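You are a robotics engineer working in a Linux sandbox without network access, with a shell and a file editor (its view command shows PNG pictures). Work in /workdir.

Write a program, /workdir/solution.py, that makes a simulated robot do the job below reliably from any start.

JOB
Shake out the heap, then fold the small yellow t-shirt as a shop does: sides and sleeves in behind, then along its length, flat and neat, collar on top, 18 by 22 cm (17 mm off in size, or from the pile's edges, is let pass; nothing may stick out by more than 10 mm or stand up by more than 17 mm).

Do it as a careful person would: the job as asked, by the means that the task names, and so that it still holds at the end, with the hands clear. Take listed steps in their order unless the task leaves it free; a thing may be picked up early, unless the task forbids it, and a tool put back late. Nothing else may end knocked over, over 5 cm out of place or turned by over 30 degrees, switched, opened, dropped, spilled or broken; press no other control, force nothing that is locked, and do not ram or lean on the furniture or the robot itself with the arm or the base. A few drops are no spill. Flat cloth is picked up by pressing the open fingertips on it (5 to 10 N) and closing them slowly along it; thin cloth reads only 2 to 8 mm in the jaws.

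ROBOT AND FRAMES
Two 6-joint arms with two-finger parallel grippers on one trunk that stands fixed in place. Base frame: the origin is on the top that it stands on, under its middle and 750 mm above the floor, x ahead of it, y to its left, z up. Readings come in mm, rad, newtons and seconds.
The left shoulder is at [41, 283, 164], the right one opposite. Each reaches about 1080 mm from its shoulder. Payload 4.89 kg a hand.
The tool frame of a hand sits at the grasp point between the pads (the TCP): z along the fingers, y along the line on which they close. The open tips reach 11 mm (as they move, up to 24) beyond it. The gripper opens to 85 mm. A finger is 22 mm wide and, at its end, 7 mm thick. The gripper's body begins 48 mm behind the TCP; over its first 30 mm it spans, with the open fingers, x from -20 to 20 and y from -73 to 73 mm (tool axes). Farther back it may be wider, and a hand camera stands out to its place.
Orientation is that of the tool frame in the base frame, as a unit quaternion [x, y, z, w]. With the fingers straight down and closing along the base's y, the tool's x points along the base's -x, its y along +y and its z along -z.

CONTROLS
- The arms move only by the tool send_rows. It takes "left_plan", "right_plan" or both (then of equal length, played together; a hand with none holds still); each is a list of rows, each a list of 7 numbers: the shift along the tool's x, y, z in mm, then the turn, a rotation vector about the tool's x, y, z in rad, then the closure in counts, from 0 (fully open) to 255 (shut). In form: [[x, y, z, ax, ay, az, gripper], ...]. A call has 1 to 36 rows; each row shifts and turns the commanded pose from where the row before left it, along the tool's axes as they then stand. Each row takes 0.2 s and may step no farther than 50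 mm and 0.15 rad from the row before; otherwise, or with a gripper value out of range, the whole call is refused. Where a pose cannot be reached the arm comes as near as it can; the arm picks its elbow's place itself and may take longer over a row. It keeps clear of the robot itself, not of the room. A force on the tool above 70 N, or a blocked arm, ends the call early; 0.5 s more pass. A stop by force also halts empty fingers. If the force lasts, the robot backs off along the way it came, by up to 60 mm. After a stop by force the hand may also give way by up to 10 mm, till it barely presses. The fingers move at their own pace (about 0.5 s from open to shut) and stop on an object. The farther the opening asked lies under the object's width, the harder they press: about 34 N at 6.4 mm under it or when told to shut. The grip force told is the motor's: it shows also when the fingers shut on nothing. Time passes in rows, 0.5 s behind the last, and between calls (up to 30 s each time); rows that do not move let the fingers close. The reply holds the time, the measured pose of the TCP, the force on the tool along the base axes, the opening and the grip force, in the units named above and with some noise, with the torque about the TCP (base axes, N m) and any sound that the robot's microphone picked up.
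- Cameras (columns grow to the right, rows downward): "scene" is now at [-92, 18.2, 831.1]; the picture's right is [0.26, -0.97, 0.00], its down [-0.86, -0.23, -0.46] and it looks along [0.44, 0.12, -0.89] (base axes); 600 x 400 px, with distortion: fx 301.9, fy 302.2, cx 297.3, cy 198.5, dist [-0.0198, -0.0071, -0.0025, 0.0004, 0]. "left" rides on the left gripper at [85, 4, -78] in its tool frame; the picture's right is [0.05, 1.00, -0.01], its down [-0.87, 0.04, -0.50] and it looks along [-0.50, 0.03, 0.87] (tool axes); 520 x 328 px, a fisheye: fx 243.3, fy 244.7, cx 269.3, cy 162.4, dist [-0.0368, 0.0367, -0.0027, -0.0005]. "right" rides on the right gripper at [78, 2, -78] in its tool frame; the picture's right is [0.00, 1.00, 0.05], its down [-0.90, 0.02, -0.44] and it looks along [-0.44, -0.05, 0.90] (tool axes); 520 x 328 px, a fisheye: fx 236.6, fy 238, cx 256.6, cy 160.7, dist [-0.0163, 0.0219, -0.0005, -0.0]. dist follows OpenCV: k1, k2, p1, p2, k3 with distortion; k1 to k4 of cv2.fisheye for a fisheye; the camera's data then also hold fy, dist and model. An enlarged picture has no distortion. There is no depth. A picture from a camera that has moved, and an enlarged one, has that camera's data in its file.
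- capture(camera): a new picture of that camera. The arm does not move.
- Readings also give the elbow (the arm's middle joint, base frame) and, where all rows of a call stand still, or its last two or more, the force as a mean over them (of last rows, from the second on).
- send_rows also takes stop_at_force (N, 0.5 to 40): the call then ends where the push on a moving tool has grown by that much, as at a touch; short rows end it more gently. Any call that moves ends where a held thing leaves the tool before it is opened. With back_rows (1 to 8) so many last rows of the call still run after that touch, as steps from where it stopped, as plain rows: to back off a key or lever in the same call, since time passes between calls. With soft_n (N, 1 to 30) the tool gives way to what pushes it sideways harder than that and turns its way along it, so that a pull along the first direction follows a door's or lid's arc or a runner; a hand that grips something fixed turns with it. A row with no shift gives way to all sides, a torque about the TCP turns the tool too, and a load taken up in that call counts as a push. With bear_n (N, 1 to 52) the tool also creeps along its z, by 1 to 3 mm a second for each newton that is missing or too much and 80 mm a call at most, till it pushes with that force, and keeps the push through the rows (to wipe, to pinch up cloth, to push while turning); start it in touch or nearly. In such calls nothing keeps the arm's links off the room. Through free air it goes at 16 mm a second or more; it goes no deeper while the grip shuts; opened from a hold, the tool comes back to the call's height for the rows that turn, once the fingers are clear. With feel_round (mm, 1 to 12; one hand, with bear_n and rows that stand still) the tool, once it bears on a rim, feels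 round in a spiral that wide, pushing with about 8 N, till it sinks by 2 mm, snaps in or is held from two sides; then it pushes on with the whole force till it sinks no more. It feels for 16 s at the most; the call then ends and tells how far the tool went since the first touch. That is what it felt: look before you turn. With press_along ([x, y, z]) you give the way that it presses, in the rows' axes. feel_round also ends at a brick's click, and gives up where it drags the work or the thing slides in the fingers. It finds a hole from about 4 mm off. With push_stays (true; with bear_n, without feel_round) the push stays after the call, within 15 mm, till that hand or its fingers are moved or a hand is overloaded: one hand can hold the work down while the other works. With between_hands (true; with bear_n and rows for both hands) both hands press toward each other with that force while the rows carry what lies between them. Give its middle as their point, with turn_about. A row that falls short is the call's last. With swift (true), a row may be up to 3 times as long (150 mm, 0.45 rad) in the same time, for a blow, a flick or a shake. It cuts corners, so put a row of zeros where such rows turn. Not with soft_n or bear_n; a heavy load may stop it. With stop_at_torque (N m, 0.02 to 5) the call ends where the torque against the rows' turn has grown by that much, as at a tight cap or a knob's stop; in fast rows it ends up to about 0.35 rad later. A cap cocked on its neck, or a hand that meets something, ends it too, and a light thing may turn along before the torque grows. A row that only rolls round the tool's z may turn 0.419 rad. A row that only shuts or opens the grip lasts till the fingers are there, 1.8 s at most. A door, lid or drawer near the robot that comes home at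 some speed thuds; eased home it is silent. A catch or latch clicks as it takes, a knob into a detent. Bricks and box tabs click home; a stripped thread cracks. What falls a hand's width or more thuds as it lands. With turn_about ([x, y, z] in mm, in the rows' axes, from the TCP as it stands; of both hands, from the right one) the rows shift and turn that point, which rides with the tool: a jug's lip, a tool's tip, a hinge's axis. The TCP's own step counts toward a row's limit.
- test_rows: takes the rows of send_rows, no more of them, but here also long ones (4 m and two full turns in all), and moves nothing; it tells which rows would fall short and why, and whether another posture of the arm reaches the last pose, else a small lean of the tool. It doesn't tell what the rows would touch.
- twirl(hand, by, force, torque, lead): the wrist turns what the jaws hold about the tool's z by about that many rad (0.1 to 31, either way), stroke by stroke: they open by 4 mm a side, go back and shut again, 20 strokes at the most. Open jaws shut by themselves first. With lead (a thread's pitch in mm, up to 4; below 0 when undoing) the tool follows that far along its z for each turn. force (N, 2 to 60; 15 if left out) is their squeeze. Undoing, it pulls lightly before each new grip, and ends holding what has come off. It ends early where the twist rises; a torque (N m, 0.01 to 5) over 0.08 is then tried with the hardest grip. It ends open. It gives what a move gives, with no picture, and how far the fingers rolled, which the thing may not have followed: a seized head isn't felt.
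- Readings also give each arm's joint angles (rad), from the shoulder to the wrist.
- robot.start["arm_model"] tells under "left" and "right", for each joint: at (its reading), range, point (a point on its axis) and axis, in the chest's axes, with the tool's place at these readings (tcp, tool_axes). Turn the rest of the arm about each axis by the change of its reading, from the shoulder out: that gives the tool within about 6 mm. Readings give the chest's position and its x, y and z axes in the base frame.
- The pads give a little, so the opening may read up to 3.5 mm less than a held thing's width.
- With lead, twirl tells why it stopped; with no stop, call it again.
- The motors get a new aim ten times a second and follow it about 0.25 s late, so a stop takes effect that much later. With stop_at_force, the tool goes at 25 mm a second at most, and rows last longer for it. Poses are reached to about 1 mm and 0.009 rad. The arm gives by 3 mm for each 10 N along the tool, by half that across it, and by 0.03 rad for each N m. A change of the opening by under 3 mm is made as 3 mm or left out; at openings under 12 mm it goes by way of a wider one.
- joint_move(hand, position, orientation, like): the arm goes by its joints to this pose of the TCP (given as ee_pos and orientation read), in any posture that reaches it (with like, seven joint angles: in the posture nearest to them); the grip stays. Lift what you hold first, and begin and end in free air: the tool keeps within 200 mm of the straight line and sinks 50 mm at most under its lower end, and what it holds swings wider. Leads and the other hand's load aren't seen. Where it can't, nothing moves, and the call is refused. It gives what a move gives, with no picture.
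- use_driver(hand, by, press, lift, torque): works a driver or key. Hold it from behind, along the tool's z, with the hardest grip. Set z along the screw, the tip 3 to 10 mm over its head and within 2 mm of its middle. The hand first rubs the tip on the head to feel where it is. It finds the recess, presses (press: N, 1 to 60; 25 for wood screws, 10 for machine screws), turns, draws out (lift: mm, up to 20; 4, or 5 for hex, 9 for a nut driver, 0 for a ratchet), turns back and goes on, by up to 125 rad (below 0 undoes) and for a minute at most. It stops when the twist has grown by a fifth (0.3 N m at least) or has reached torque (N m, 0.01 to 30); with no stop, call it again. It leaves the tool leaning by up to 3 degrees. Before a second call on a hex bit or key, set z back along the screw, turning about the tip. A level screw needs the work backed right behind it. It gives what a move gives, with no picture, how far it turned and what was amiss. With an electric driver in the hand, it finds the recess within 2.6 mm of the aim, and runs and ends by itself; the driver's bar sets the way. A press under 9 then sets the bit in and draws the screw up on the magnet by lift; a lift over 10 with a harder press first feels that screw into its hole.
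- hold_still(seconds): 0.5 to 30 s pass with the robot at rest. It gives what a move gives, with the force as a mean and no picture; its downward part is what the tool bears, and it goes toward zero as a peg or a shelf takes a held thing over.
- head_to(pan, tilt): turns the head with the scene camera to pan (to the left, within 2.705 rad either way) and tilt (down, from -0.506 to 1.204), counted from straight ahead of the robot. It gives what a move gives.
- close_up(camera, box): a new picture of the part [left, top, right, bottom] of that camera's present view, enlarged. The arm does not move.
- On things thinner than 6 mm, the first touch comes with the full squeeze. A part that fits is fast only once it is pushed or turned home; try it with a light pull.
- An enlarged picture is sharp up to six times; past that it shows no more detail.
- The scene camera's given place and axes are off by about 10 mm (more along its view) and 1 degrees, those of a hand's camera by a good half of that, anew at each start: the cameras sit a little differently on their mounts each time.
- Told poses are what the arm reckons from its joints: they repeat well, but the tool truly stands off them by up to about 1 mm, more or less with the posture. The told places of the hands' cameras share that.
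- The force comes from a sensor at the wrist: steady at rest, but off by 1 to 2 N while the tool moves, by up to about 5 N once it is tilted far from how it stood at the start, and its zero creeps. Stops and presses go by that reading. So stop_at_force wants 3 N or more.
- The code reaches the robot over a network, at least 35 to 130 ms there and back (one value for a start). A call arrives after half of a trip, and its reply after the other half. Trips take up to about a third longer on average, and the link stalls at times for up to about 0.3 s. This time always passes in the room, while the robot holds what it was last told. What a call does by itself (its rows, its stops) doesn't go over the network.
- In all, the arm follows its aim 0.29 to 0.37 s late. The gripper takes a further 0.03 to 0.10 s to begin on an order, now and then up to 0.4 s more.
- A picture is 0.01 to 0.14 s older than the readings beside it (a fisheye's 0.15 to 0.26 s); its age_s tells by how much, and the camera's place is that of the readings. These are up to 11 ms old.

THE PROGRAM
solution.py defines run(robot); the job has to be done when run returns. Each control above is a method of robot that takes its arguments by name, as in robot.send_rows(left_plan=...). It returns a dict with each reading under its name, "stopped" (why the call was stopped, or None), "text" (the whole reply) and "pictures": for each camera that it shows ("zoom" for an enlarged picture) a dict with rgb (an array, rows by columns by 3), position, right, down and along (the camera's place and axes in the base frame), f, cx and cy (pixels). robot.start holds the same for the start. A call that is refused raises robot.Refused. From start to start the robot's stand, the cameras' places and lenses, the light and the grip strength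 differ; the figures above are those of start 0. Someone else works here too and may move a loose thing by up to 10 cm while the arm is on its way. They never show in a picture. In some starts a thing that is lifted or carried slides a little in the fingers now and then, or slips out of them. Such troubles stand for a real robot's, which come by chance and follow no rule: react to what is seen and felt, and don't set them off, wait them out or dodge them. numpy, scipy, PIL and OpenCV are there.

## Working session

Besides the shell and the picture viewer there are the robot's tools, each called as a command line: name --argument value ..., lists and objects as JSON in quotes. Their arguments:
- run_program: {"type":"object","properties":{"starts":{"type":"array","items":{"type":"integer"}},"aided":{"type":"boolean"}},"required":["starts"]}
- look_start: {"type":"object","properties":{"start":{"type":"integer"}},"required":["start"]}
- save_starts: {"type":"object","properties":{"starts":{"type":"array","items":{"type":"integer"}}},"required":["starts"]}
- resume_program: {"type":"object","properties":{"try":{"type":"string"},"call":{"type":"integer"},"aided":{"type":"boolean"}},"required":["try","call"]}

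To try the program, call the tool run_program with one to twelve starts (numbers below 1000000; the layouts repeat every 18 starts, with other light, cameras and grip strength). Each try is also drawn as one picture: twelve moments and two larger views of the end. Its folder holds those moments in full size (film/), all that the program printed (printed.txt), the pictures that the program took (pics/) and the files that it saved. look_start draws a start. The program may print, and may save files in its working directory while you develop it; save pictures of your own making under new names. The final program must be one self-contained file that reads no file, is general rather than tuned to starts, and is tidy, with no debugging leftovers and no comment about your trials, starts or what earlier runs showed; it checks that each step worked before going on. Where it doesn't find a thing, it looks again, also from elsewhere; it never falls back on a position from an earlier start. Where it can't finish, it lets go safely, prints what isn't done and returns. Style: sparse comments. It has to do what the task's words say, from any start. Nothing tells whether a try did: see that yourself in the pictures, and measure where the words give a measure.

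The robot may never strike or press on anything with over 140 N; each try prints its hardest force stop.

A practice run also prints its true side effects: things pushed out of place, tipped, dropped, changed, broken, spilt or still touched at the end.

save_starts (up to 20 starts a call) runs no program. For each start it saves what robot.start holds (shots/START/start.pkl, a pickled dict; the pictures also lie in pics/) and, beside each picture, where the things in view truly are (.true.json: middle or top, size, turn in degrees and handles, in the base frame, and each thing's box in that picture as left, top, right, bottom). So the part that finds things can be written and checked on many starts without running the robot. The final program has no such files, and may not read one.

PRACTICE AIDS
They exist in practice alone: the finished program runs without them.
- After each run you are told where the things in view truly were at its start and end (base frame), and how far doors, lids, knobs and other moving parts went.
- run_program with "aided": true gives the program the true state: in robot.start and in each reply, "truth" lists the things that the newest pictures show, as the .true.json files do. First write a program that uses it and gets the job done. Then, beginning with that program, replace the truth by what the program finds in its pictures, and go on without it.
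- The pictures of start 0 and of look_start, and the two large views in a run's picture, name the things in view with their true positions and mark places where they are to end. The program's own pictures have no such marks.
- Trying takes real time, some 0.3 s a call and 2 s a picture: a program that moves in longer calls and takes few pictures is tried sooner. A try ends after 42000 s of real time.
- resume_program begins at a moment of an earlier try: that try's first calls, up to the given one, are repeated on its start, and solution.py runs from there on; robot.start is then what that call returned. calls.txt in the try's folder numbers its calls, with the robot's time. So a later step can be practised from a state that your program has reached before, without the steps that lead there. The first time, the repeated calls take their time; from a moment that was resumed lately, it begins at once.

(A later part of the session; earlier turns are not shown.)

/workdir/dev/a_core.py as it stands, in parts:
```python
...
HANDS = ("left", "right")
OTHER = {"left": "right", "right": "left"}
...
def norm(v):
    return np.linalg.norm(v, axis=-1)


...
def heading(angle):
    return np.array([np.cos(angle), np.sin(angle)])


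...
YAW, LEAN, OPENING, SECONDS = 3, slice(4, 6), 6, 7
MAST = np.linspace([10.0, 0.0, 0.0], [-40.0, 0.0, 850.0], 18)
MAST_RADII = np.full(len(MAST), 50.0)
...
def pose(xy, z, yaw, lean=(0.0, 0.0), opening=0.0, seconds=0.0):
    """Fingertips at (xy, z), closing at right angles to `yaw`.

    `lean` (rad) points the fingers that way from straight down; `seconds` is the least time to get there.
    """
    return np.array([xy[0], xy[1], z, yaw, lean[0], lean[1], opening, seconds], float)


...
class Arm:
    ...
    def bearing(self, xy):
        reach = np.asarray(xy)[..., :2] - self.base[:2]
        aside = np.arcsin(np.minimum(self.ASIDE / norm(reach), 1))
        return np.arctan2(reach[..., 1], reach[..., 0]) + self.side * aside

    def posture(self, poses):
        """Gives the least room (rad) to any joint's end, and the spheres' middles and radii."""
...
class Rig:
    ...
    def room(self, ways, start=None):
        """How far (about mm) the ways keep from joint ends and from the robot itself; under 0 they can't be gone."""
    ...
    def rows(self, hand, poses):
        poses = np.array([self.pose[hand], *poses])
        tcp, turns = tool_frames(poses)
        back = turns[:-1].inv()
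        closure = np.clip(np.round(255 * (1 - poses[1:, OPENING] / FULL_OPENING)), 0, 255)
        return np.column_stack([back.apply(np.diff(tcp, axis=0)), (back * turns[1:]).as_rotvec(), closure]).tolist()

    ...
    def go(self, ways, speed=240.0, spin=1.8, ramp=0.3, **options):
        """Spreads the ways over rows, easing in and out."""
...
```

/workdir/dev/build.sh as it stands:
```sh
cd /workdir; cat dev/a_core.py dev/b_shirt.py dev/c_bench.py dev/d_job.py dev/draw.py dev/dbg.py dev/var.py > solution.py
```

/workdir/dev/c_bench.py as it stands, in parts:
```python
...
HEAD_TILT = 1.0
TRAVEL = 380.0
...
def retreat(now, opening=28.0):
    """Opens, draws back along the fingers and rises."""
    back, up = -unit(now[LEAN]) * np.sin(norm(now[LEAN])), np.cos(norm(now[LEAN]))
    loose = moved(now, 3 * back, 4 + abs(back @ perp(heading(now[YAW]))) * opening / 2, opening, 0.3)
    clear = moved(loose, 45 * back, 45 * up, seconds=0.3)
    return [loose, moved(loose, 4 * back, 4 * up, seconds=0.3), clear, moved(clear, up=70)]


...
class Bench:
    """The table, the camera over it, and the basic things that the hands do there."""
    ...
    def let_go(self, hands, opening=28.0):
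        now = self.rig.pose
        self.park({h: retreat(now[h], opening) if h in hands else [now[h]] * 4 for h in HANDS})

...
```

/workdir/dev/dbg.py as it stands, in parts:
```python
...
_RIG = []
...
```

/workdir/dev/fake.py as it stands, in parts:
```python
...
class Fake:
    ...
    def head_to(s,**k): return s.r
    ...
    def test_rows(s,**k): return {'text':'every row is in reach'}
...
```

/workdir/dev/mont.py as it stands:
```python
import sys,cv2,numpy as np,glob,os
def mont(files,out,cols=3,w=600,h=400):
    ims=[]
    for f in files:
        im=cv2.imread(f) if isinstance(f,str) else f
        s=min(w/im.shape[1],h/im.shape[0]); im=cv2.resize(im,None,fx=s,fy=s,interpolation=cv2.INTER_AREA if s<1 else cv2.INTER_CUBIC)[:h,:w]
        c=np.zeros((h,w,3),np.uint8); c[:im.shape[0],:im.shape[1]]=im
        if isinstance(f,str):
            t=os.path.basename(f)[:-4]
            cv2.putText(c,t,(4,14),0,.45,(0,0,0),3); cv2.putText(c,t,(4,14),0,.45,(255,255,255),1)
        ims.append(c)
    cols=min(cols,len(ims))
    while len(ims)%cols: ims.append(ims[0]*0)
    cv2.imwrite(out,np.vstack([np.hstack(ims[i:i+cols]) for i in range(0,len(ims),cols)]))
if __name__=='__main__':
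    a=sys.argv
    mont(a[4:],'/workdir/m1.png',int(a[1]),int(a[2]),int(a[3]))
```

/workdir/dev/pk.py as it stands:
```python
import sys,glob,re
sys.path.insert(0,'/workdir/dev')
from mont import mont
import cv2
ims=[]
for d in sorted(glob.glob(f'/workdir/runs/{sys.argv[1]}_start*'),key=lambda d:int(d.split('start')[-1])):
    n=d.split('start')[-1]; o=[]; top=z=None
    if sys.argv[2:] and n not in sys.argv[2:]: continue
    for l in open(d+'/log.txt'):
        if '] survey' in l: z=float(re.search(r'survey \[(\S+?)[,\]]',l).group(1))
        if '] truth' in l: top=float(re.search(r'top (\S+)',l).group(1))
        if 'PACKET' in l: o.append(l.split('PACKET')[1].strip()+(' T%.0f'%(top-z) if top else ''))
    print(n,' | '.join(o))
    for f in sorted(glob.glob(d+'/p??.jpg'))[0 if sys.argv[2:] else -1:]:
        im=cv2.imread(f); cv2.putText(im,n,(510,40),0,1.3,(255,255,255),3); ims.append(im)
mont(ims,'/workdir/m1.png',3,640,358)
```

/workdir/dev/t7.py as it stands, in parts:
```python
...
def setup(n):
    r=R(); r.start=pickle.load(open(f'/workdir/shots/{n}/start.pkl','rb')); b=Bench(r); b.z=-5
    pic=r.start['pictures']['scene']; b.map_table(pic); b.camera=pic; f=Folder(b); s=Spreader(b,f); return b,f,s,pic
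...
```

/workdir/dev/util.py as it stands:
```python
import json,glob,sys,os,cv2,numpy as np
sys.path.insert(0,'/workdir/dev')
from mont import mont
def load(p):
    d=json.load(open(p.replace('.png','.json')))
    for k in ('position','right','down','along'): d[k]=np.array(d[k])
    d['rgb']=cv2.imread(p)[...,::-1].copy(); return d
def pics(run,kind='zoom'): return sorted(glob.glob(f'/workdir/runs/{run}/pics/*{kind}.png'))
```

```bash
cd /workdir; grep -v truth runs/013_start8/log.txt | cut -c1-420 | grep -B12 -A6 -i "SETBACK.*force"; ls runs/013_start8 runs/013_start8/film | head -100
```

```text
[ 20.0|  29] ACT 1 tip [270.0, 40.0]
[ 23.2|  32] astray 0.0
[ 26.7|  46] down l [420.0, 429.5, 364.8] F[0.5, -0.3, -0.2] w36.3 r [266.3, 39.7, 17.3] F[0.1, 0.1, 0.6] w40.3 
[ 29.0|  85] pinched l [420.0, 429.4, 364.8] F[0.7, -0.4, 0.0] w36.3 r [271.5, 40.8, 17.9] F[-2.9, -0.5, 8.6] w4.0 
[ 34.6| 185] lay 0 28.78 [305.6, 230.5] 3.25 [-0.1, 1.0]
[ 40.1| 285] laid l [420.1, 429.6, 364.4] F[0.1, -0.1, -0.1] w36.3 r [304.0, 232.6, 23.3] F[0.4, -0.5, 0.4] w4.0 
[ 44.2| 319] look 0 0.54 443.79
[ 44.2| 319] holds 0.6 ends; 0.6 ends; 0.6 ends; 0.1 tip; 0.1 tip;
[ 44.2| 320] ACT 2 ends [290.0, 228.0] [290.0, -214.0]
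[ 46.5| 322] astray 0.0
[ 50.1| 344] down l [289.8, 233.5, 19.9] F[-0.1, 0.2, -0.2] w39.7 r [291.0, -209.2, 16.8] F[-0.2, 0.1, 1.4] w39.9 stopped in row 7 (right hand): the force
[ 52.3| 387] pinched l [290.1, 229.5, 15.8] F[0.1, -0.2, 2.5] w3.1 r [291.1, -211.9, 18.0] F[-1.3, -1.0, 5.8] w4.0 stopped in row 8 (left hand): the force 
[ 52.3| 387] SETBACK stopped in row 8 (left hand): the force on the tool passed its limit at 70 N (the readings are from after the stop); the commanded pose is now the measured one .0]|stops so far: 1, the hardest at 70 N|stopped in row 8 (left hand): the force on the tool passed its limit at 70 N (the readings are from after the stop); the commanded pose is now the measured one
[ 60.9| 529] look 0 0.55 472.93
[ 60.9| 529] holds 0.6 ends; 0.6 ends; 0.4 corner-yoke-1; 0.1 corner-shoulder-1; 0.1 tip;
[ 60.9| 529] ACT 3 ends [296.0, 236.0] [374.0, -198.0]
[ 63.1| 532] astray 0.0
[ 66.6| 550] down l [294.8, 241.0, 16.4] F[0.3, 0.1, 0.2] w40.3 r [373.4, -193.3, 17.3] F[-0.1, 0.0, 0.5] w40.3 
[ 68.8| 594] pinched l [295.8, 236.9, 15.7] F[-1.9, 3.3, 7.1] w3.6 r [374.9, -197.3, 17.9] F[-1.3, 2.2, 8.1] w2.7 
runs/013_start8:
calls.txt
film
film.png
log.txt
look01.pkl
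look02.pkl
look03.pkl
look04.pkl
look05.pkl
look06.pkl
look07.pkl
look08.pkl
look09.pkl
look10.pkl
look11.pkl
look12.pkl
p01.jpg
p02.jpg
p03.jpg
p04.jpg
pics
printed.txt
relief01.pkl
relief02.pkl
relief03.pkl
relief04.pkl
solution.py
v01.jpg
v02.jpg
v03.jpg
v04.jpg
v05.jpg
v06.jpg
v07.jpg
v08.jpg

runs/013_start8/film:
00_0s.png
01_13s.png
02_29s.png
03_47s.png
04_63s.png
05_85s.png
06_111s.png
07_133s.png
08_156s.png
09_170s.png
10_206s.png
11_239s.png
```

```bash
cd /workdir; cat dev/a_core.py dev/b_shirt.py dev/c_bench.py dev/d_job.py dev/draw.py dev/dbg.py > solution.py; cat >> solution.py <<'EOF'
def run(robot):
    bench = Bench(robot); _RIG.append(bench.rig)
    print(robot.start["text"][:3000]); print(bench.rig.pose)
    bench.rig.pose["right"][OPENING] = 0
    try:
        bench.let_go(["right"])
    except Setback as e:
        print("SETBACK", e)
    print(bench.rig.reading["text"])
    rig = bench.rig
    way = retreat(rig.pose["right"])
    print(robot.test_rows(right_plan=rig.rows("right", way))["text"])
EOF
```

```text
(no output)
```

resume_program --try "013_start14" --call 26

```text
start 14: the program ran to its end; ended at 42 s after 2 calls; force stops 0; side effects: kid tee is still touched; picture: runs/014_start14/film.png
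truly, at the start (base frame, mm): small yellow t-shirt middle [256.0, -21.0, 32.0], its own corners (two of the hem, then the upper outer ends) [[314.0, -76.0, 1.0], [258.0, -29.0, 1.0], [294.0, 82.0, 1.0], [237.0, -114.0, 1.0]], the middle of its top edge [215.0, 55.0, 5.0], 21% lying open
truly, at the end (base frame, mm): small yellow t-shirt middle [216.0, -27.0, 12.0], its own corners (two of the hem, then the upper outer ends) [[237.0, -84.0, 11.0], [242.0, -178.0, 1.0], [190.0, -232.0, 18.0], [215.0, 210.0, 15.0]], the middle of its top edge [175.0, -22.0, 13.0], 39% lying open
truly, parts that move: brown order carton right top flap turns from 90 (shut) to 0 (open) degrees: -0 at the start, -0 to -0 on the way, -0 at the end; brown order carton back top flap turns from 90 (shut) to 0 (open) degrees: 0 at the start, 0 to 0 on the way, 0 at the end; brown order carton right wall turns from 90 (shut) to 0 (open) degrees: 2 at the start, 2 to 2 on the way, 2 at the end; brown order carton back wall turns from 90 (shut) to 0 (open) degrees: 178 at the start, 178 to 178 on the way, 178 at the end; brown order carton right bottom flap turns from 90 (shut) to 0 (open) degrees: -0 at the start, -0 to -0 on the way, -0 at the end; brown order carton back bottom flap turns from 90 (shut) to 0 (open) degrees: 0 at the start, 0 to 0 on the way, 0 at the end
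clock: 40.7
left_ee_pos: [420.4, 430.3, 364.2]
left_orientation: [0.391, 0.921, 0.0, 0.001]
left_ft_force: [-0.3, -0.2, -0.3]
left_moment: [0.03, -0.03, -0.01]
left_width: 36.8
left_gripper_force: 0.0
left_joint angles: [-0.41, -0.374, 0.0, 1.826, 1.454, 1.569, -1.213]
left_elbow: [-79.1, 351.9, 560.0]
right_ee_pos: [234.1, 214.7, 32.5]
right_orientation: [0.999, 0.004, -0.002, 0.054]
right_ft_force: [0.3, -0.5, 0.0]
right_moment: [-0.01, 0.06, -0.01]
right_width: 3.7
right_gripper_force: 9.7
right_joint angles: [1.115, 0.628, 0.0, 1.553, 2.082, 1.616, -2.032]
right_elbow: [164.0, -192.1, 507.9]
right joints allow a turn about the tool's z of: [0.0, -0.873]
chest position: [0.2, -0.1, 164.1]
chest axes: [[1.0, 0.0, 0.0], [0.0, 1.0, 0.0], [0.0, 0.0, 1.0]]
head pan, tilt: [0.0, 0.998]
{'left': array([ 4.20444158e+02,  4.30281253e+02,  3.40200048e+02, -8.02959452e-01,
        1.83993498e-03, -7.81123319e-04,  3.68000000e+01,  0.00000000e+00]), 'right': array([ 2.34014544e+02,  2.12112632e+02,  8.64002879e+00,  3.14960062e+00,
       -3.56760480e-03, -1.08017143e-01,  3.70000000e+00,  0.00000000e+00])}
SETBACK the left hand fell short of its aim
clock: 41.8
left_ee_pos: [420.4, 430.2, 364.2]
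left_orientation: [0.391, 0.921, 0.0, 0.001]
left_ft_force: [-0.3, -0.1, -0.2]
left_moment: [0.02, -0.04, 0.0]
left_width: 36.8
left_gripper_force: 0.2
left_joint angles: [-0.41, -0.372, 0.0, 1.826, 1.454, 1.569, -1.213]
left_elbow: [-79.1, 351.9, 560.0]
right_ee_pos: [234.2, 215.6, 33.6]
right_orientation: [0.999, 0.004, -0.002, 0.053]
right_ft_force: [0.3, 0.0, -0.4]
right_moment: [0.0, 0.05, -0.01]
right_width: 23.2
right_gripper_force: 0.0
right_joint angles: [1.115, 0.628, 0.0, 1.552, 2.082, 1.614, -2.032]
right_elbow: [164.0, -193.0, 508.0]
right hand out of reach, approached as far as the arm can: row 2 (row 2: the arm would meet the other arm; short by 4.0 mm and 0.0 rad)
left joints allow a turn about the tool's z of: [1.745, 0.0]
right joints allow a turn about the tool's z of: [0.0, -0.873]
chest position: [0.2, -0.1, 164.1]
chest axes: [[1.0, 0.0, 0.0], [0.0, 1.0, 0.0], [0.0, 0.0, 1.0]]
head pan, tilt: [0.0, 0.998]
right hand would fall short: row 1, 2, 3, 4 (row 1: the arm would meet the other arm; short by 6.0 mm and 0.0 rad; another posture of the arm reaches the last pose)
```

```bash
cd /workdir; cat dev/t7.py; cat dev/t12.py; cat dev/base.py | head -60
```

```text
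exec(open('/workdir/dev/lk.py').read())
import os; os.chdir('/tmp')
class R: pass
VAR.update(variant(0))
def setup(n):
    r=R(); r.start=pickle.load(open(f'/workdir/shots/{n}/start.pkl','rb')); b=Bench(r); b.z=-5
    pic=r.start['pictures']['scene']; b.map_table(pic); b.camera=pic; f=Folder(b); s=Spreader(b,f); return b,f,s,pic
def terms(rig,ways):
    for i in range(len(ways['left'])):
        o=[];S=[]
        for h in HANDS:
            jr,m,rad=rig.arm[h].posture(ways[h][i][None]); n=10
            o.append('%s %s j%.0f mast%.0f self%.0f'%(h[0],ways[h][i][:3].astype(int),300*(jr-.05),gap(m,rad,MAST[None],MAST_RADII),gap(m[:,-n:],rad[-n:],m[:,:11],rad[:11]))); S+=[m,rad]
        print(*o,'pair%.0f'%gap(*S))
if __name__=='__main__':
    b,f,s,_=setup(5); print(b.rig.arm['left'].range,b.rig.arm['right'].range)
    span=374
    for tw in (-1,1):
      held={h:Grip((300,SIDE[h]*span/2),tw*SIDE[h]*np.pi/2) for h in HANDS}
      hold=Hold(held,None); drop=319
      for end,angle,sign in (((425,49),90,-1),((437,35),50,-1),((246,261),58,1)):
        angle=np.radians(angle); travel=sign*perp(heading(angle)); end=np.array(end,float); print(tw,end,angle,sign)
        path = [(drop + DRAG, drop + 30, 0), (0.5 * drop + 12, 0.5 * drop, 0.3), (0, 11, 1)]
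        terms(b.rig,hold.ways([(end - before * travel, b.z + up, angle, -share * 0.1 * travel) for before, up, share in path]))
exec(open('/workdir/dev/t7.py').read().split("if __name__")[0])
def synth(b,P,mark=None):
    m=b.grid.fill(P)&b.top; rgb=np.zeros(m.shape+(3,),np.uint8); rgb[:]=(120,170,140); rgb[m]=(230,200,60)
    if mark is not None: rgb[norm(b.grid.xy-mark)<20]=(60,80,150)
    return Sight(b.grid,rgb,m)
def parkroom(b,W):
    rec=[]; go=b.rig.go; b.rig.pose={h:W[h][-1] for h in W}; b.rig.go=lambda ways,*a,**k:rec.append(b.rig.room(ways)); b.let_go(HANDS); b.rig.go=go; b.rig.pose=dict(b.rest); return rec[0]
rng=np.random.default_rng(int(os.environ.get('SEED',0)))
for n in map(int,sys.argv[1:]):
    b,f,s,pic=setup(n); b.rig.pose=dict(b.rest); o=[]
    for sign in (-1,1):
      for flip in (1,-1):
        spots=np.array([SPOTS['corner'],SPOTS['yoke']],float)[::flip]; span=norm(spots[0]-spots[1])
        hold=Hold({'left':-np.pi,'right':0},span); s.history=[]
        st=s.plan_lay(hold,spots,sign); worth,end,angle,travel,lean,_,_=VAR['planned']
        end=end+rng.normal(0,10,2); angle+=rng.normal(0,.03); travel=np.sign(travel@perp(heading(angle)))*perp(heading(angle))
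        put=lambda P:end+hanging(P,spots)@np.array([heading(angle),-travel])
        sg=synth(b,put(PATTERN),put(PRINT_AT)); pick,held=s.choose(sg,best_fit(sg,[None]))
        t='p%.0f %s%d'%(parkroom(b,hold.ways(st)),pick.name[0],pick.sign)
        if pick.lay:
            hold=Hold.of(held,sg); end,_,angle,_=pick.lay[-1]; end=end+rng.normal(0,8,2); angle+=rng.normal(0,.02); travel=pick.sign*perp(heading(angle)); spots=pick.spots
            fr=Frame.of(put(PATTERN)); side=-np.sign(travel@fr.across)
            a=f.side_plan(fr, side, (HALF[HEM] + (0, 16)) * (side, 1), HALF[CUFF_TOP] * (side, 1)); c=f.length_plan(fr, [(68, 412), (-68, 412)], 208)
            t+=' p%.0f s%.1f p%.0f L%.1f p%.0f'%(parkroom(b,hold.ways(pick.lay)),a[0],parkroom(b,a[2]) if a[1] else -99,c[0],parkroom(b,c[2]) if c[1] else -99)
            rec=[]; go=b.rig.go; b.rig.go=lambda ways,*a,**k:None
            try: b.pat(fr.to_table([(x*(-1)**i,y) for i,y in enumerate(np.linspace(42,200,5)) for x in (-44,44)]),angle_of(fr.axis),37)
            except Setback: t+=' NOPAT'
            try: b.look_down(fr.to_table((0,110)),170)
            except Setback: t+=' NOLOOK'
            except AttributeError: pass
            b.rig.go=go
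        o.append(t)
    print(n,' | '.join(o),flush=True)
import time, pickle
import numpy as np, cv2
from scipy.spatial.transform import Rotation as Rot, Slerp

HANDS = ("left", "right")

def down(yaw=0.0):
    return Rot.from_euler("z", yaw) * Rot.from_quat([0, 1, 0, 0])

def frame(z, x):
    z = np.array(z, float); z /= np.linalg.norm(z)
    x = np.array(x, float); x -= z * (x @ z); x /= np.linalg.norm(x)
    return Rot.from_matrix(np.stack([x, np.cross(z, x), z], 1))

class Bot:
    def __init__(s, robot):
        s.r = robot; s.last = robot.start; s.n = 0
        s.grip = {h: (0 if robot.start[h + "_width"] > 80 else 255 if robot.start[h + "_width"] < 15 else int(255 - 3 * robot.start[h + "_width"])) for h in HANDS}
    def pos(s, h): return np.array(s.last[h + "_ee_pos"], float)
    def rot(s, h): return Rot.from_quat(s.last[h + "_orientation"])
    def force(s, h): return np.array(s.last[h + "_ft_force"], float)
    def note(s, r):
        if "left_ee_pos" in r: s.last = r
        return r
    def show(s, tag=""):
        r = s.last
        print(tag, "t", r["clock"], "stop", r["stopped"], *[(h[0], r[h + "_ee_pos"], r[h + "_ft_force"], r[h + "_width"], r[h+"_gripper_force"]) for h in HANDS])
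    def move(s, goals, step=40, turn=0.14, n=None, **kw):
        """goals: hand -> (pos, rot, grip)"""
        N = 1; G = {}
        for h, g in goals.items():
            p = s.pos(h) if g[0] is None else np.array(g[0], float)
            R = s.rot(h) if len(g) < 2 or g[1] is None else g[1]
            c = s.grip[h] if len(g) < 3 or g[2] is None else g[2]
            G[h] = (p, R, c)
            N = max(N, np.ceil(np.linalg.norm(p - s.pos(h)) / step), np.ceil((s.rot(h).inv() * R).magnitude() / turn))
        N = int(max(N, n or 1))
        plans = {}
        for h, (p, R, c) in G.items():
            p0, R0 = s.pos(h), s.rot(h); w = (R0.inv() * R).as_rotvec() / N
            plans[h + "_plan"] = [[*map(float, (R0 * Rot.from_rotvec(w * i)).inv().apply((p - p0) / N)), *map(float, w), float(s.grip[h] + (c - s.grip[h]) * (i + 1) / N)] for i in range(N)]
            s.grip[h] = c
        for i in range(0, N, 36):
            r = s.note(s.r.send_rows(**{k: v[i:i + 36] for k, v in plans.items()}, **kw))
            if r["stopped"]: break
        return r
```

```bash
cd /workdir; cat dev/a_core.py dev/b_shirt.py dev/c_bench.py dev/d_job.py dev/draw.py dev/dbg.py > solution.py; cat >> solution.py <<'EOF'
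def run(robot):
    import re
    bench = Bench(robot); _RIG.append(bench.rig); rig = bench.rig
    robot.head_to(pan=0.0, tilt=HEAD_TILT)
    rig.go({h: [bench.rest[h]] for h in HANDS}, TRAVEL)
    rng = np.random.default_rng(1); out = []
    while len(out) < 260:
        P = {}
        kind = len(out) % 3
        for h in HANDS:
            xy = np.array([rng.uniform(60, 520), rng.uniform(-330, 330)])
            P[h] = pose(xy, rng.choice([5, 5, 60, 200, 450]), rig.arm[h].bearing(xy) + rng.uniform(-2.6, 2.6), rng.choice([0, .3, .7]) * heading(rng.uniform(0, 7)), 36)
        if kind < 2:
            h = HANDS[rng.integers(2)]; P[h] = bench.aside[h]
        if min(rig.arm[h].posture(P[h][None])[0] for h in HANDS) < 0.06: continue
        r = rig.room({h: [P[h]] for h in HANDS}, P)
        if not -60 < r < -25: continue
        S = np.linspace(0, 1, 201)
        at_s = lambda s: {h: bench.rest[h] + s * (P[h] - bench.rest[h]) for h in HANDS}
        rooms = np.array([rig.room({h: [p] for h, p in at_s(s).items()}, at_s(s)) for s in S[::5]])
        k = np.flatnonzero(rooms < 45)[0]
        if k < 3: continue
        s0 = S[::5][k - 1]
        ss = np.r_[np.linspace(0, s0, 7)[1:], np.linspace(s0, 1, 31)[1:]]
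        paths = {h: np.array([at_s(s)[h] for s in ss]) for h in HANDS}
        try: text = robot.test_rows(**{h + "_plan": rig.rows(h, paths[h]) for h in HANDS})["text"]
        except robot.Refused as e: text = "REF " + str(e)
        out.append((paths, text))
    pickle.dump(out, open("cal.pkl", "wb"))
    for o in out[:12]: print(o[1])
EOF
```

```text
(no output)
```

run_program --starts '[14]' --aided true

```text
start 14: the program ran to its end; ended at 39 s after 262 calls; force stops 0; side effects: none; picture: runs/015_start14/film.png
truly, at the start (base frame, mm): small yellow t-shirt middle [256.0, -21.0, 32.0], its own corners (two of the hem, then the upper outer ends) [[314.0, -76.0, 1.0], [258.0, -29.0, 1.0], [294.0, 82.0, 1.0], [237.0, -114.0, 1.0]], the middle of its top edge [215.0, 55.0, 5.0], 21% lying open
truly, at the end (base frame, mm): small yellow t-shirt middle [256.0, -21.0, 32.0], its own corners (two of the hem, then the upper outer ends) [[314.0, -76.0, 1.0], [258.0, -29.0, 1.0], [294.0, 82.0, 1.0], [237.0, -114.0, 1.0]], the middle of its top edge [215.0, 55.0, 5.0], 21% lying open
every row is in reach
every row is in reach
left hand would fall short: row 12 (row 12: the arm would meet the other arm; short by 3.0 mm and 0.017 rad; another posture of the arm reaches the last pose)
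left hand would fall short: row 21, 22 (row 21: the arm would meet the other arm; short by 3.0 mm and 0.017 rad; another posture of the arm reaches the last pose)
every row is in reach
left hand would fall short: row 13, 14 (row 13: the arm would meet the other arm; short by 3.0 mm and 0.0 rad; another posture of the arm reaches the last pose)
right hand would fall short: row 21 (row 21: the arm would meet the other arm; short by 4.0 mm and 0.0 rad; another posture of the arm reaches the last pose)
left hand would fall short: row 23, 24, 25, 26, 27, 28, 29, 30, 31, 32, 33, 34, 35, 36 (row 23: the arm would meet the other arm; short by 9.0 mm and 0.017 rad; no clear posture reaches the last pose from here)
left hand would fall short: row 31, 32, 33, 34, 35, 36 (row 31: the arm would meet the other arm; short by 6.0 mm and 0.017 rad; another posture of the arm reaches the last pose)
left hand would fall short: row 15, 16 (row 15: the arm would meet the other arm; short by 7.0 mm and 0.0 rad; no clear posture reaches the last pose from here)
every row is in reach
every row is in reach
```

```bash
cd /workdir; cat > dev/cal.py <<'EOF'
exec(open('/workdir/dev/t7.py').read().split("if __name__")[0])
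import re,collections
b,f,s,_=setup(14); rig=b.rig
out=pickle.load(open('/workdir/runs/015_start14/cal.pkl','rb'))
names=['sh']*3+['up']*8+['el']*3+['fo']*8+['kn']*3+['wr']*3+['h265','h210','h160','h110','jaw','jaw','h25','tip','cam','cam2']
def gaps(ma,ra,mb,rb): return norm(ma[:,None]-mb)-ra[:,None]-rb
def allgaps(P):
    S={h:rig.arm[h].posture(P[h][None])[1:] for h in HANDS}; S={h:(m[0],r) for h,(m,r) in S.items()}
    o=[]
    g=gaps(*S['left'],*S['right']); i,j=np.unravel_index(g.argmin(),g.shape); o.append((g.min(),'pair '+'-'.join(sorted([names[i],names[j]]))))
    for h,(m,r) in S.items():
        g=gaps(m,r,MAST,MAST_RADII); i,j=np.unravel_index(g.argmin(),g.shape); o.append((g.min(),'mast '+names[i]+' z%d'%(MAST[j,2]//200*200)))
        g=gaps(m[-10:],r[-10:],m[:11],r[:11]); i,j=np.unravel_index(g.argmin(),g.shape); o.append((g.min(),'self '+names[-10:][i]+'-'+names[j]))
    return o
F=collections.defaultdict(list); OK=collections.defaultdict(list)
for paths,text in out:
    m=re.findall(r'\(row (\d+): (.*?); short by ([\d.]+)',text)
    if m:
        row,why,short=min(m,key=lambda m:int(m[0])); row=int(row)-1
        o=allgaps({h:paths[h][max(row-1,0)] for h in HANDS})
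        if 'other arm' in why: o=o[:1]
        g,k=min(o); F[(why,k)].append(int(g))
    elif 'every' in text:
        g,k=min(min(allgaps({h:paths[h][r] for h in HANDS})) for r in range(6,36,3)); OK[k].append(int(g))
    else: print(text)
for k in sorted(F): print(k,sorted(F[k],reverse=True))
print()
for k in sorted(OK): print('ok',k,sorted(OK[k]))
EOF
python dev/cal.py
```

```text
Traceback (most recent call last):
  File "/workdir/dev/cal.py", line 1, in <module>
    exec(open('/workdir/dev/t7.py').read().split("if __name__")[0])
    ~~~~^^^^^^^^^^^^^^^^^^^^^^^^^^^^^^^^^^^^^^^^^^^^^^^^^^^^^^^^^^^
  File "<string>", line 4, in <module>
NameError: name 'variant' is not defined
```

```bash
cd /workdir; cat dev/lk.py; sh dev/build.sh; python dev/cal.py
```

```text
import sys,pickle,glob; sys.path.insert(0,'/workdir/dev')
from util import *
exec(open('/workdir/solution.py').read())
GRID=Grid(2.0,(-120.0,860.0),(-600.0,600.0))
def lk(run,n):
    d=pickle.load(open(f'/workdir/runs/{run}/look{n:02d}.pkl','rb')); d['top']=np.unpackbits(d['top'])[:GRID.shape[0]*GRID.shape[1]].reshape(GRID.shape)>0; return d
def upright(d,origin,axis,xs=(-280,280),ys=(-40,480),k=1.5,dz=3,grid=True):
    axis=unit(axis); ac=-perp(axis)
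    X,Y=np.meshgrid(np.arange(xs[0],xs[1],1/k),np.arange(ys[1],ys[0],-1/k))
    P=origin+X[...,None]*ac+Y[...,None]*axis
    uv=project(d['pic'],np.dstack([P,0*X+d['z']+dz])).astype(np.float32)
    im=cv2.remap(np.ascontiguousarray(d['pic']['rgb'][...,::-1]),uv[...,0],uv[...,1],cv2.INTER_CUBIC)
    if grid:
      for x in range(-250,251,50):
        for y in range(0,451,50): cv2.drawMarker(im,(int((x-xs[0])*k),int((ys[1]-y)*k)),(255,0,0) if x%100 or y%100 else (0,0,255),cv2.MARKER_CROSS,7,1)
    return im
def see(run,n,dz=3):
    d=lk(run,n); rgb=GRID.view(d['pic'],d['z']+dz); return d,Sight(GRID,rgb,find_cloth(rgb,d['tone'],d['top']))
def upx(p,xs=(-280,280),ys=(-40,480),k=1.5): p=np.asarray(p,float); return np.round(np.stack([(p[...,0]-xs[0])*k,(ys[1]-p[...,1])*k],-1)).astype(np.int32)
('the arm would meet the other arm', 'pair cam-el') [24]
('the arm would meet the other arm', 'pair cam-h110') [-6, -35, -47]
('the arm would meet the other arm', 'pair cam-h160') [-6]
('the arm would meet the other arm', 'pair cam-jaw') [-11]
('the arm would meet the other arm', 'pair cam-sh') [27, 24, 13, 6, 6, 6, 4, 3, 1, 1, 0]
('the arm would meet the other arm', 'pair cam-up') [22, -9]
('the arm would meet the other arm', 'pair cam-wr') [-13]
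('the arm would meet the other arm', 'pair cam2-cam2') [-26]
('the arm would meet the other arm', 'pair el-h210') [26]
('the arm would meet the other arm', 'pair el-wr') [25]
('the arm would meet the other arm', 'pair h110-h110') [-15, -15]
('the arm would meet the other arm', 'pair h110-h160') [0]
('the arm would meet the other arm', 'pair h110-jaw') [-17, -23]
('the arm would meet the other arm', 'pair h110-sh') [22]
('the arm would meet the other arm', 'pair h110-tip') [-6]
('the arm would meet the other arm', 'pair h110-up') [23]
('the arm would meet the other arm', 'pair h110-wr') [24, -6]
('the arm would meet the other arm', 'pair h160-jaw') [6, 0]
('the arm would meet the other arm', 'pair h160-kn') [-2, -6]
('the arm would meet the other arm', 'pair h160-sh') [17, 17, 7]
('the arm would meet the other arm', 'pair h160-tip') [27]
('the arm would meet the other arm', 'pair h210-kn') [-11, -11]
('the arm would meet the other arm', 'pair h210-up') [9, 5]
('the arm would meet the other arm', 'pair h25-jaw') [-16]
('the arm would meet the other arm', 'pair h25-sh') [6]
('the arm would meet the other arm', 'pair h25-wr') [4]
('the arm would meet the other arm', 'pair h265-h265') [13, -2, -10]
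('the arm would meet the other arm', 'pair h265-kn') [-10, -12]
('the arm would meet the other arm', 'pair h265-tip') [3, -4]
('the arm would meet the other arm', 'pair h265-up') [20, 18, 16, 16, 15, 14, 11, 10, 9, 6, 4, 4, 4, 3, 3, 1, 0, -1, -3]
('the arm would meet the other arm', 'pair h265-wr') [7, -1, -5, -6, -7]
('the arm would meet the other arm', 'pair jaw-jaw') [-6, -8]
('the arm would meet the other arm', 'pair jaw-kn') [25, -5]
('the arm would meet the other arm', 'pair jaw-sh') [25, 23, 22, 19, 18, 18, 15, 14, 12, 12, 11, 11, 10, 10, 9]
('the arm would meet the other arm', 'pair jaw-up') [45, 11]
('the arm would meet the other arm', 'pair jaw-wr') [6, -8]
('the arm would meet the other arm', 'pair sh-tip') [36]
('the arm would meet the other arm', 'pair wr-wr') [-10]
("the arm would meet the robot's body", 'mast cam z0') [-25, -39, -51]
("the arm would meet the robot's body", 'mast h160 z0') [-24]
("the arm would meet the robot's body", 'mast h265 z200') [-40, -75]
("the arm would meet the robot's body", 'mast jaw z0') [-15, -19, -23, -23, -24]
("the arm would meet the robot's body", 'mast kn z200') [-62, -64, -67]
("the arm would meet the robot's body", 'mast wr z200') [-36, -65, -65]
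("the arm would meet the robot's body", 'self cam-sh') [3]
("the arm would meet the robot's body", 'self jaw-sh') [-26]

ok mast cam z0 [-36, -26, -19, -17, -16, -15, -7, -7]
ok mast cam z200 [-21, -12]
ok mast cam z400 [-40, -19, -14, -13]
ok mast el z200 [-30, -26]
ok mast el z400 [-41, -29, -23, -17, -14, -12, -9, -8, -7, -5]
ok mast h110 z200 [-24, -23]
ok mast h265 z200 [-40, -33, -24, -20, -14, -13]
ok mast h265 z400 [-29, -22]
ok mast h265 z600 [-29, -20, -12]
ok mast jaw z0 [-31, -11, -5]
ok mast jaw z200 [-9]
ok mast jaw z400 [-11, -11]
ok mast kn z0 [-27]
ok mast kn z200 [-36, -33, -31, -31, -30, -29, -28, -20, -18, -14, -8, -8, -5, -5]
ok mast kn z400 [-1]
ok mast kn z600 [-18]
ok mast wr z0 [-19]
ok mast wr z200 [-55, -48, -47, -37, -33, -29, -26, -26, -26, -24, -21, -20, -18, -13, -12, -9, -6]
ok mast wr z400 [-31, -19, -9]
ok mast wr z600 [-31, -26, -24, -22, -15, -7, -5]
ok pair cam-h110 [-37]
ok pair cam-sh [-79, -69, -34, -34, -17]
ok pair cam-up [-72, -20, -17, -8]
ok pair cam2-sh [-11]
ok pair el-h110 [-32]
ok pair el-jaw [-36, -12, -11]
ok pair fo-h25 [-66]
ok pair h110-kn [-67]
ok pair h110-sh [-19, -16, -12, -10]
ok pair h110-wr [-72, -71]
ok pair h160-sh [-45]
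ok pair h210-kn [-20]
ok pair h265-jaw [-12]
ok pair h265-up [-40, -38, -27, -26, -6]
ok pair h265-wr [-56, -15]
ok pair jaw-jaw [-27]
ok pair jaw-sh [-81, -38, -33, -19, -9]
ok pair jaw-up [-44, -10, -7]
ok pair jaw-wr [-37]
ok pair kn-up [-82, -78]
ok pair sh-tip [-7]
ok pair sh-wr [-10]
```

```bash
cd /workdir; python - <<'EOF'
s=open('dev/cal.py').read()
s=s[:s.index('F=collections')]+'''
F=collections.defaultdict(list); OK=collections.defaultdict(list)
for paths,text in out:
  for h in HANDS:
    m=re.findall(h+r' hand would fall short: [^(]*\\(row (\\d+): (.*?); short by ([\\d.]+)',text)
    P=lambda r:{h:paths[h][r],OTHER[h]:b.rest[OTHER[h]]}
    if m:
        row,why,short=m[0]; row=int(row)-1
        o=allgaps(P(max(row-1,0)))
        if 'other arm' in why: o=o[:1]
        g,k=min(o); F[(why[-10:],k)].append(int(g))
    else:
        g,k=min(min(allgaps(P(r))) for r in range(6,36,3))
        if g<15 and 'mast' not in k: OK[k].append(int(g))
for k in sorted(F): print(k,sorted(F[k],reverse=True))
print()
for k in sorted(OK): print('ok',k,sorted(OK[k]))
'''
open('dev/cal.py','w').write(s)
EOF
python dev/cal.py
```

```text
(' other arm', 'pair cam-el') [91]
(' other arm', 'pair cam-jaw') [274, 239]
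(' other arm', 'pair cam-sh') [155, 100, 94, 66, 64, 63, 56, 53, 53, 51, 50, 50, 43, 42, 40, 38, 22, 14, 4]
(' other arm', 'pair cam-up') [46]
(' other arm', 'pair cam-wr') [24, 23]
(' other arm', 'pair el-el') [415, 412, 410, 410, 404]
(' other arm', 'pair el-h265') [67]
(' other arm', 'pair fo-jaw') [31]
(' other arm', 'pair fo-tip') [15]
(' other arm', 'pair h110-h265') [164]
(' other arm', 'pair h110-sh') [97]
(' other arm', 'pair h160-h265') [135, 99]
(' other arm', 'pair h160-jaw') [171, 151, 127, 120, 104, 91, 57, 31]
(' other arm', 'pair h160-sh') [60]
(' other arm', 'pair h160-tip') [235]
(' other arm', 'pair h210-h265') [159, 97]
(' other arm', 'pair h210-jaw') [229, 169, 161, 160, 154, 131, 129, 122, 120, 113, 113, 110, 87, 45]
(' other arm', 'pair h210-sh') [79, 47, 38, 35]
(' other arm', 'pair h265-h265') [-25]
(' other arm', 'pair h265-jaw') [208, 110, 96, 87, 84, 44, 22, 16, 13, 5, 0]
(' other arm', 'pair h265-kn') [122, 59]
(' other arm', 'pair h265-up') [80, 70, 62, 61, 57, 53, 51, 50, 44, 43, 43, 42, 40, 40, 4]
(' other arm', 'pair h265-wr') [149, 85, 71, 28]
(' other arm', 'pair jaw-jaw') [160, 160, 149, 117, 51]
(' other arm', 'pair jaw-sh') [90, 81, 80, 78, 72, 72, 67, 64, 48, 43, 43, 18]
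(' other arm', 'pair jaw-tip') [293, 206, 121]
(' other arm', 'pair jaw-up') [73, 58]
(' other arm', 'pair jaw-wr') [187, 154, 148, 75, 74]
(' other arm', 'pair kn-tip') [-15]
(' other arm', 'pair sh-tip') [69]
(' other arm', 'pair tip-wr') [-37]
("bot's body", 'mast cam z0') [-25, -39, -51]
("bot's body", 'mast cam z200') [-63]
("bot's body", 'mast h160 z0') [-24]
("bot's body", 'mast h265 z200') [-40, -75]
("bot's body", 'mast jaw z0') [-15, -19, -23, -23, -24]
("bot's body", 'mast kn z200') [-62, -64, -67]
("bot's body", 'mast wr z200') [-36, -65, -65]
("bot's body", 'self cam-sh') [3]
("bot's body", 'self jaw-sh') [-26]

ok pair cam-sh [-38, -23, 8]
ok pair cam-up [-34]
ok pair cam-wr [-16]
ok pair fo-jaw [7]
ok pair fo-tip [-13, -8]
ok pair h110-kn [-80]
ok pair h110-sh [-62]
ok pair h110-wr [-7]
ok pair h160-h265 [9]
ok pair h160-sh [-57]
ok pair h210-jaw [-41]
ok pair h25-h265 [-5]
ok pair h265-jaw [-2, 5]
ok pair h265-tip [13]
ok pair h265-up [-12]
ok pair jaw-wr [-4]
ok pair kn-up [-37]
ok pair sh-wr [5]
```

```bash
cd /workdir; python dev/pk.py 013 0 5 9; ls runs/013_start0/pics | tail -20; grep -n "truth" runs/013_start0/log.txt | tail -5 | cut -c1-250;  grep -n "truth" runs/013_start5/log.txt | tail -5 | cut -c1-250; grep -n "truth" runs/013_start9/log.txt | tail -5 | cut -c1-250
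```

```text
0 177x206 (183x213) jut 6 rise 16 T37 | 177x209 (182x220) jut 9 rise 12 T43 | 178x208 (182x220) jut 9 rise 11 T42 | 180x208 (183x219) jut 9 rise 10 T41
5 182x204 (187x210) jut 4 rise 16 T33 | 186x210 (188x222) jut 9 rise 9 T39
9 180x207 (187x213) jut 5 rise 13 T43 | 182x209 (188x216) jut 4 rise 14 T43 | 182x210 (187x216) jut 3 rise 13 T33 | 182x209 (187x215) jut 4 rise 12 T32
128_right.json
128_right.png
129_zoom.json
129_zoom.png
131_zoom.json
131_zoom.png
133_zoom.json
133_zoom.png
139_scene.json
139_scene.png
140_zoom.json
140_zoom.png
142_right.json
142_right.png
143_zoom.json
143_zoom.png
145_zoom.json
145_zoom.png
147_zoom.json
147_zoom.png
54:[122.8|1315] truth [[494,-201,8],[339,-245,-8],[171,30,2],[316,95,9]] [362,201,-8] 0.7 top 17.0 [388.0, 1.0, -4.0] 
62:[137.5|1484] truth [[492,-203,9],[443,-209,9],[442,109,7],[342,101,16]] [369,202,-7] 0.49 top 27.0 [418.0, 8.0, -1.0] 
73:[178.3|1956] truth [[482,-199,2],[441,-202,4],[471,-72,3],[388,-133,4]] [466,-205,11] 0.26 top 33.0 [442.0, -99.0, 2.0] 
75:[199.2|2037] truth [[482,-199,1],[441,-202,5],[471,-72,3],[388,-133,4]] [465,-204,11] 0.26 top 32.0 [441.0, -99.0, 2.0] 
77:[220.1|2116] truth [[482,-199,1],[441,-202,5],[471,-72,3],[389,-134,4]] [465,-204,10] 0.26 top 31.0 [441.0, -99.0, 2.0] 
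39:[ 94.5|1082] truth [[1,-169,8],[165,-295,6],[463,-180,-40],[145,150,7]] [377,49,-5] 0.87 top 22.0 [244.0, -88.0, -2.0] 
49:[110.1|1271] truth [[251,-210,295],[255,-212,154],[267,89,43],[249,129,211]] [274,206,272] 0.14 top 366.0 [268.0, 9.0, 246.0] 
53:[117.6|1368] truth [[323,-259,9],[191,-251,0],[125,74,-3],[292,88,13]] [366,155,-3] 0.7 top 21.0 [314.0, -38.0, 0.0] 
61:[132.7|1554] truth [[323,-258,10],[271,-258,12],[408,26,11],[306,82,17]] [369,152,-4] 0.48 top 26.0 [345.0, -43.0, 3.0] 
72:[179.8|2094] truth [[315,-251,2],[260,-251,4],[371,-144,6],[260,-180,10]] [325,-254,12] 0.26 top 32.0 [328.0, -152.0, 6.0] 
49:[102.2|1084] truth [[306,194,134],[306,185,318],[274,-118,214],[376,-126,44]] [307,-213,273] 0.21 top 367.0 [317.0, -24.0, 241.0] 
53:[109.5|1196] truth [[341,228,-3],[512,172,2],[328,-87,14],[173,-51,-4]] [361,-203,-1] 0.75 top 28.0 [385.0, -11.0, 1.0] 
61:[123.1|1341] truth [[444,199,4],[508,175,2],[353,-84,14],[442,-126,16]] [359,-200,-1] 0.48 top 38.0 [416.0, -17.0, 4.0] 
73:[183.3|1881] truth [[445,198,4],[506,172,2],[393,107,11],[412,73,10]] [454,194,7] 0.26 top 28.0 [439.0, 95.0, 8.0] 
75:[202.4|1985] truth [[445,198,4],[506,172,2],[392,106,11],[412,73,10]] [453,194,7] 0.26 top 27.0 [439.0, 95.0, 8.0] 
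```

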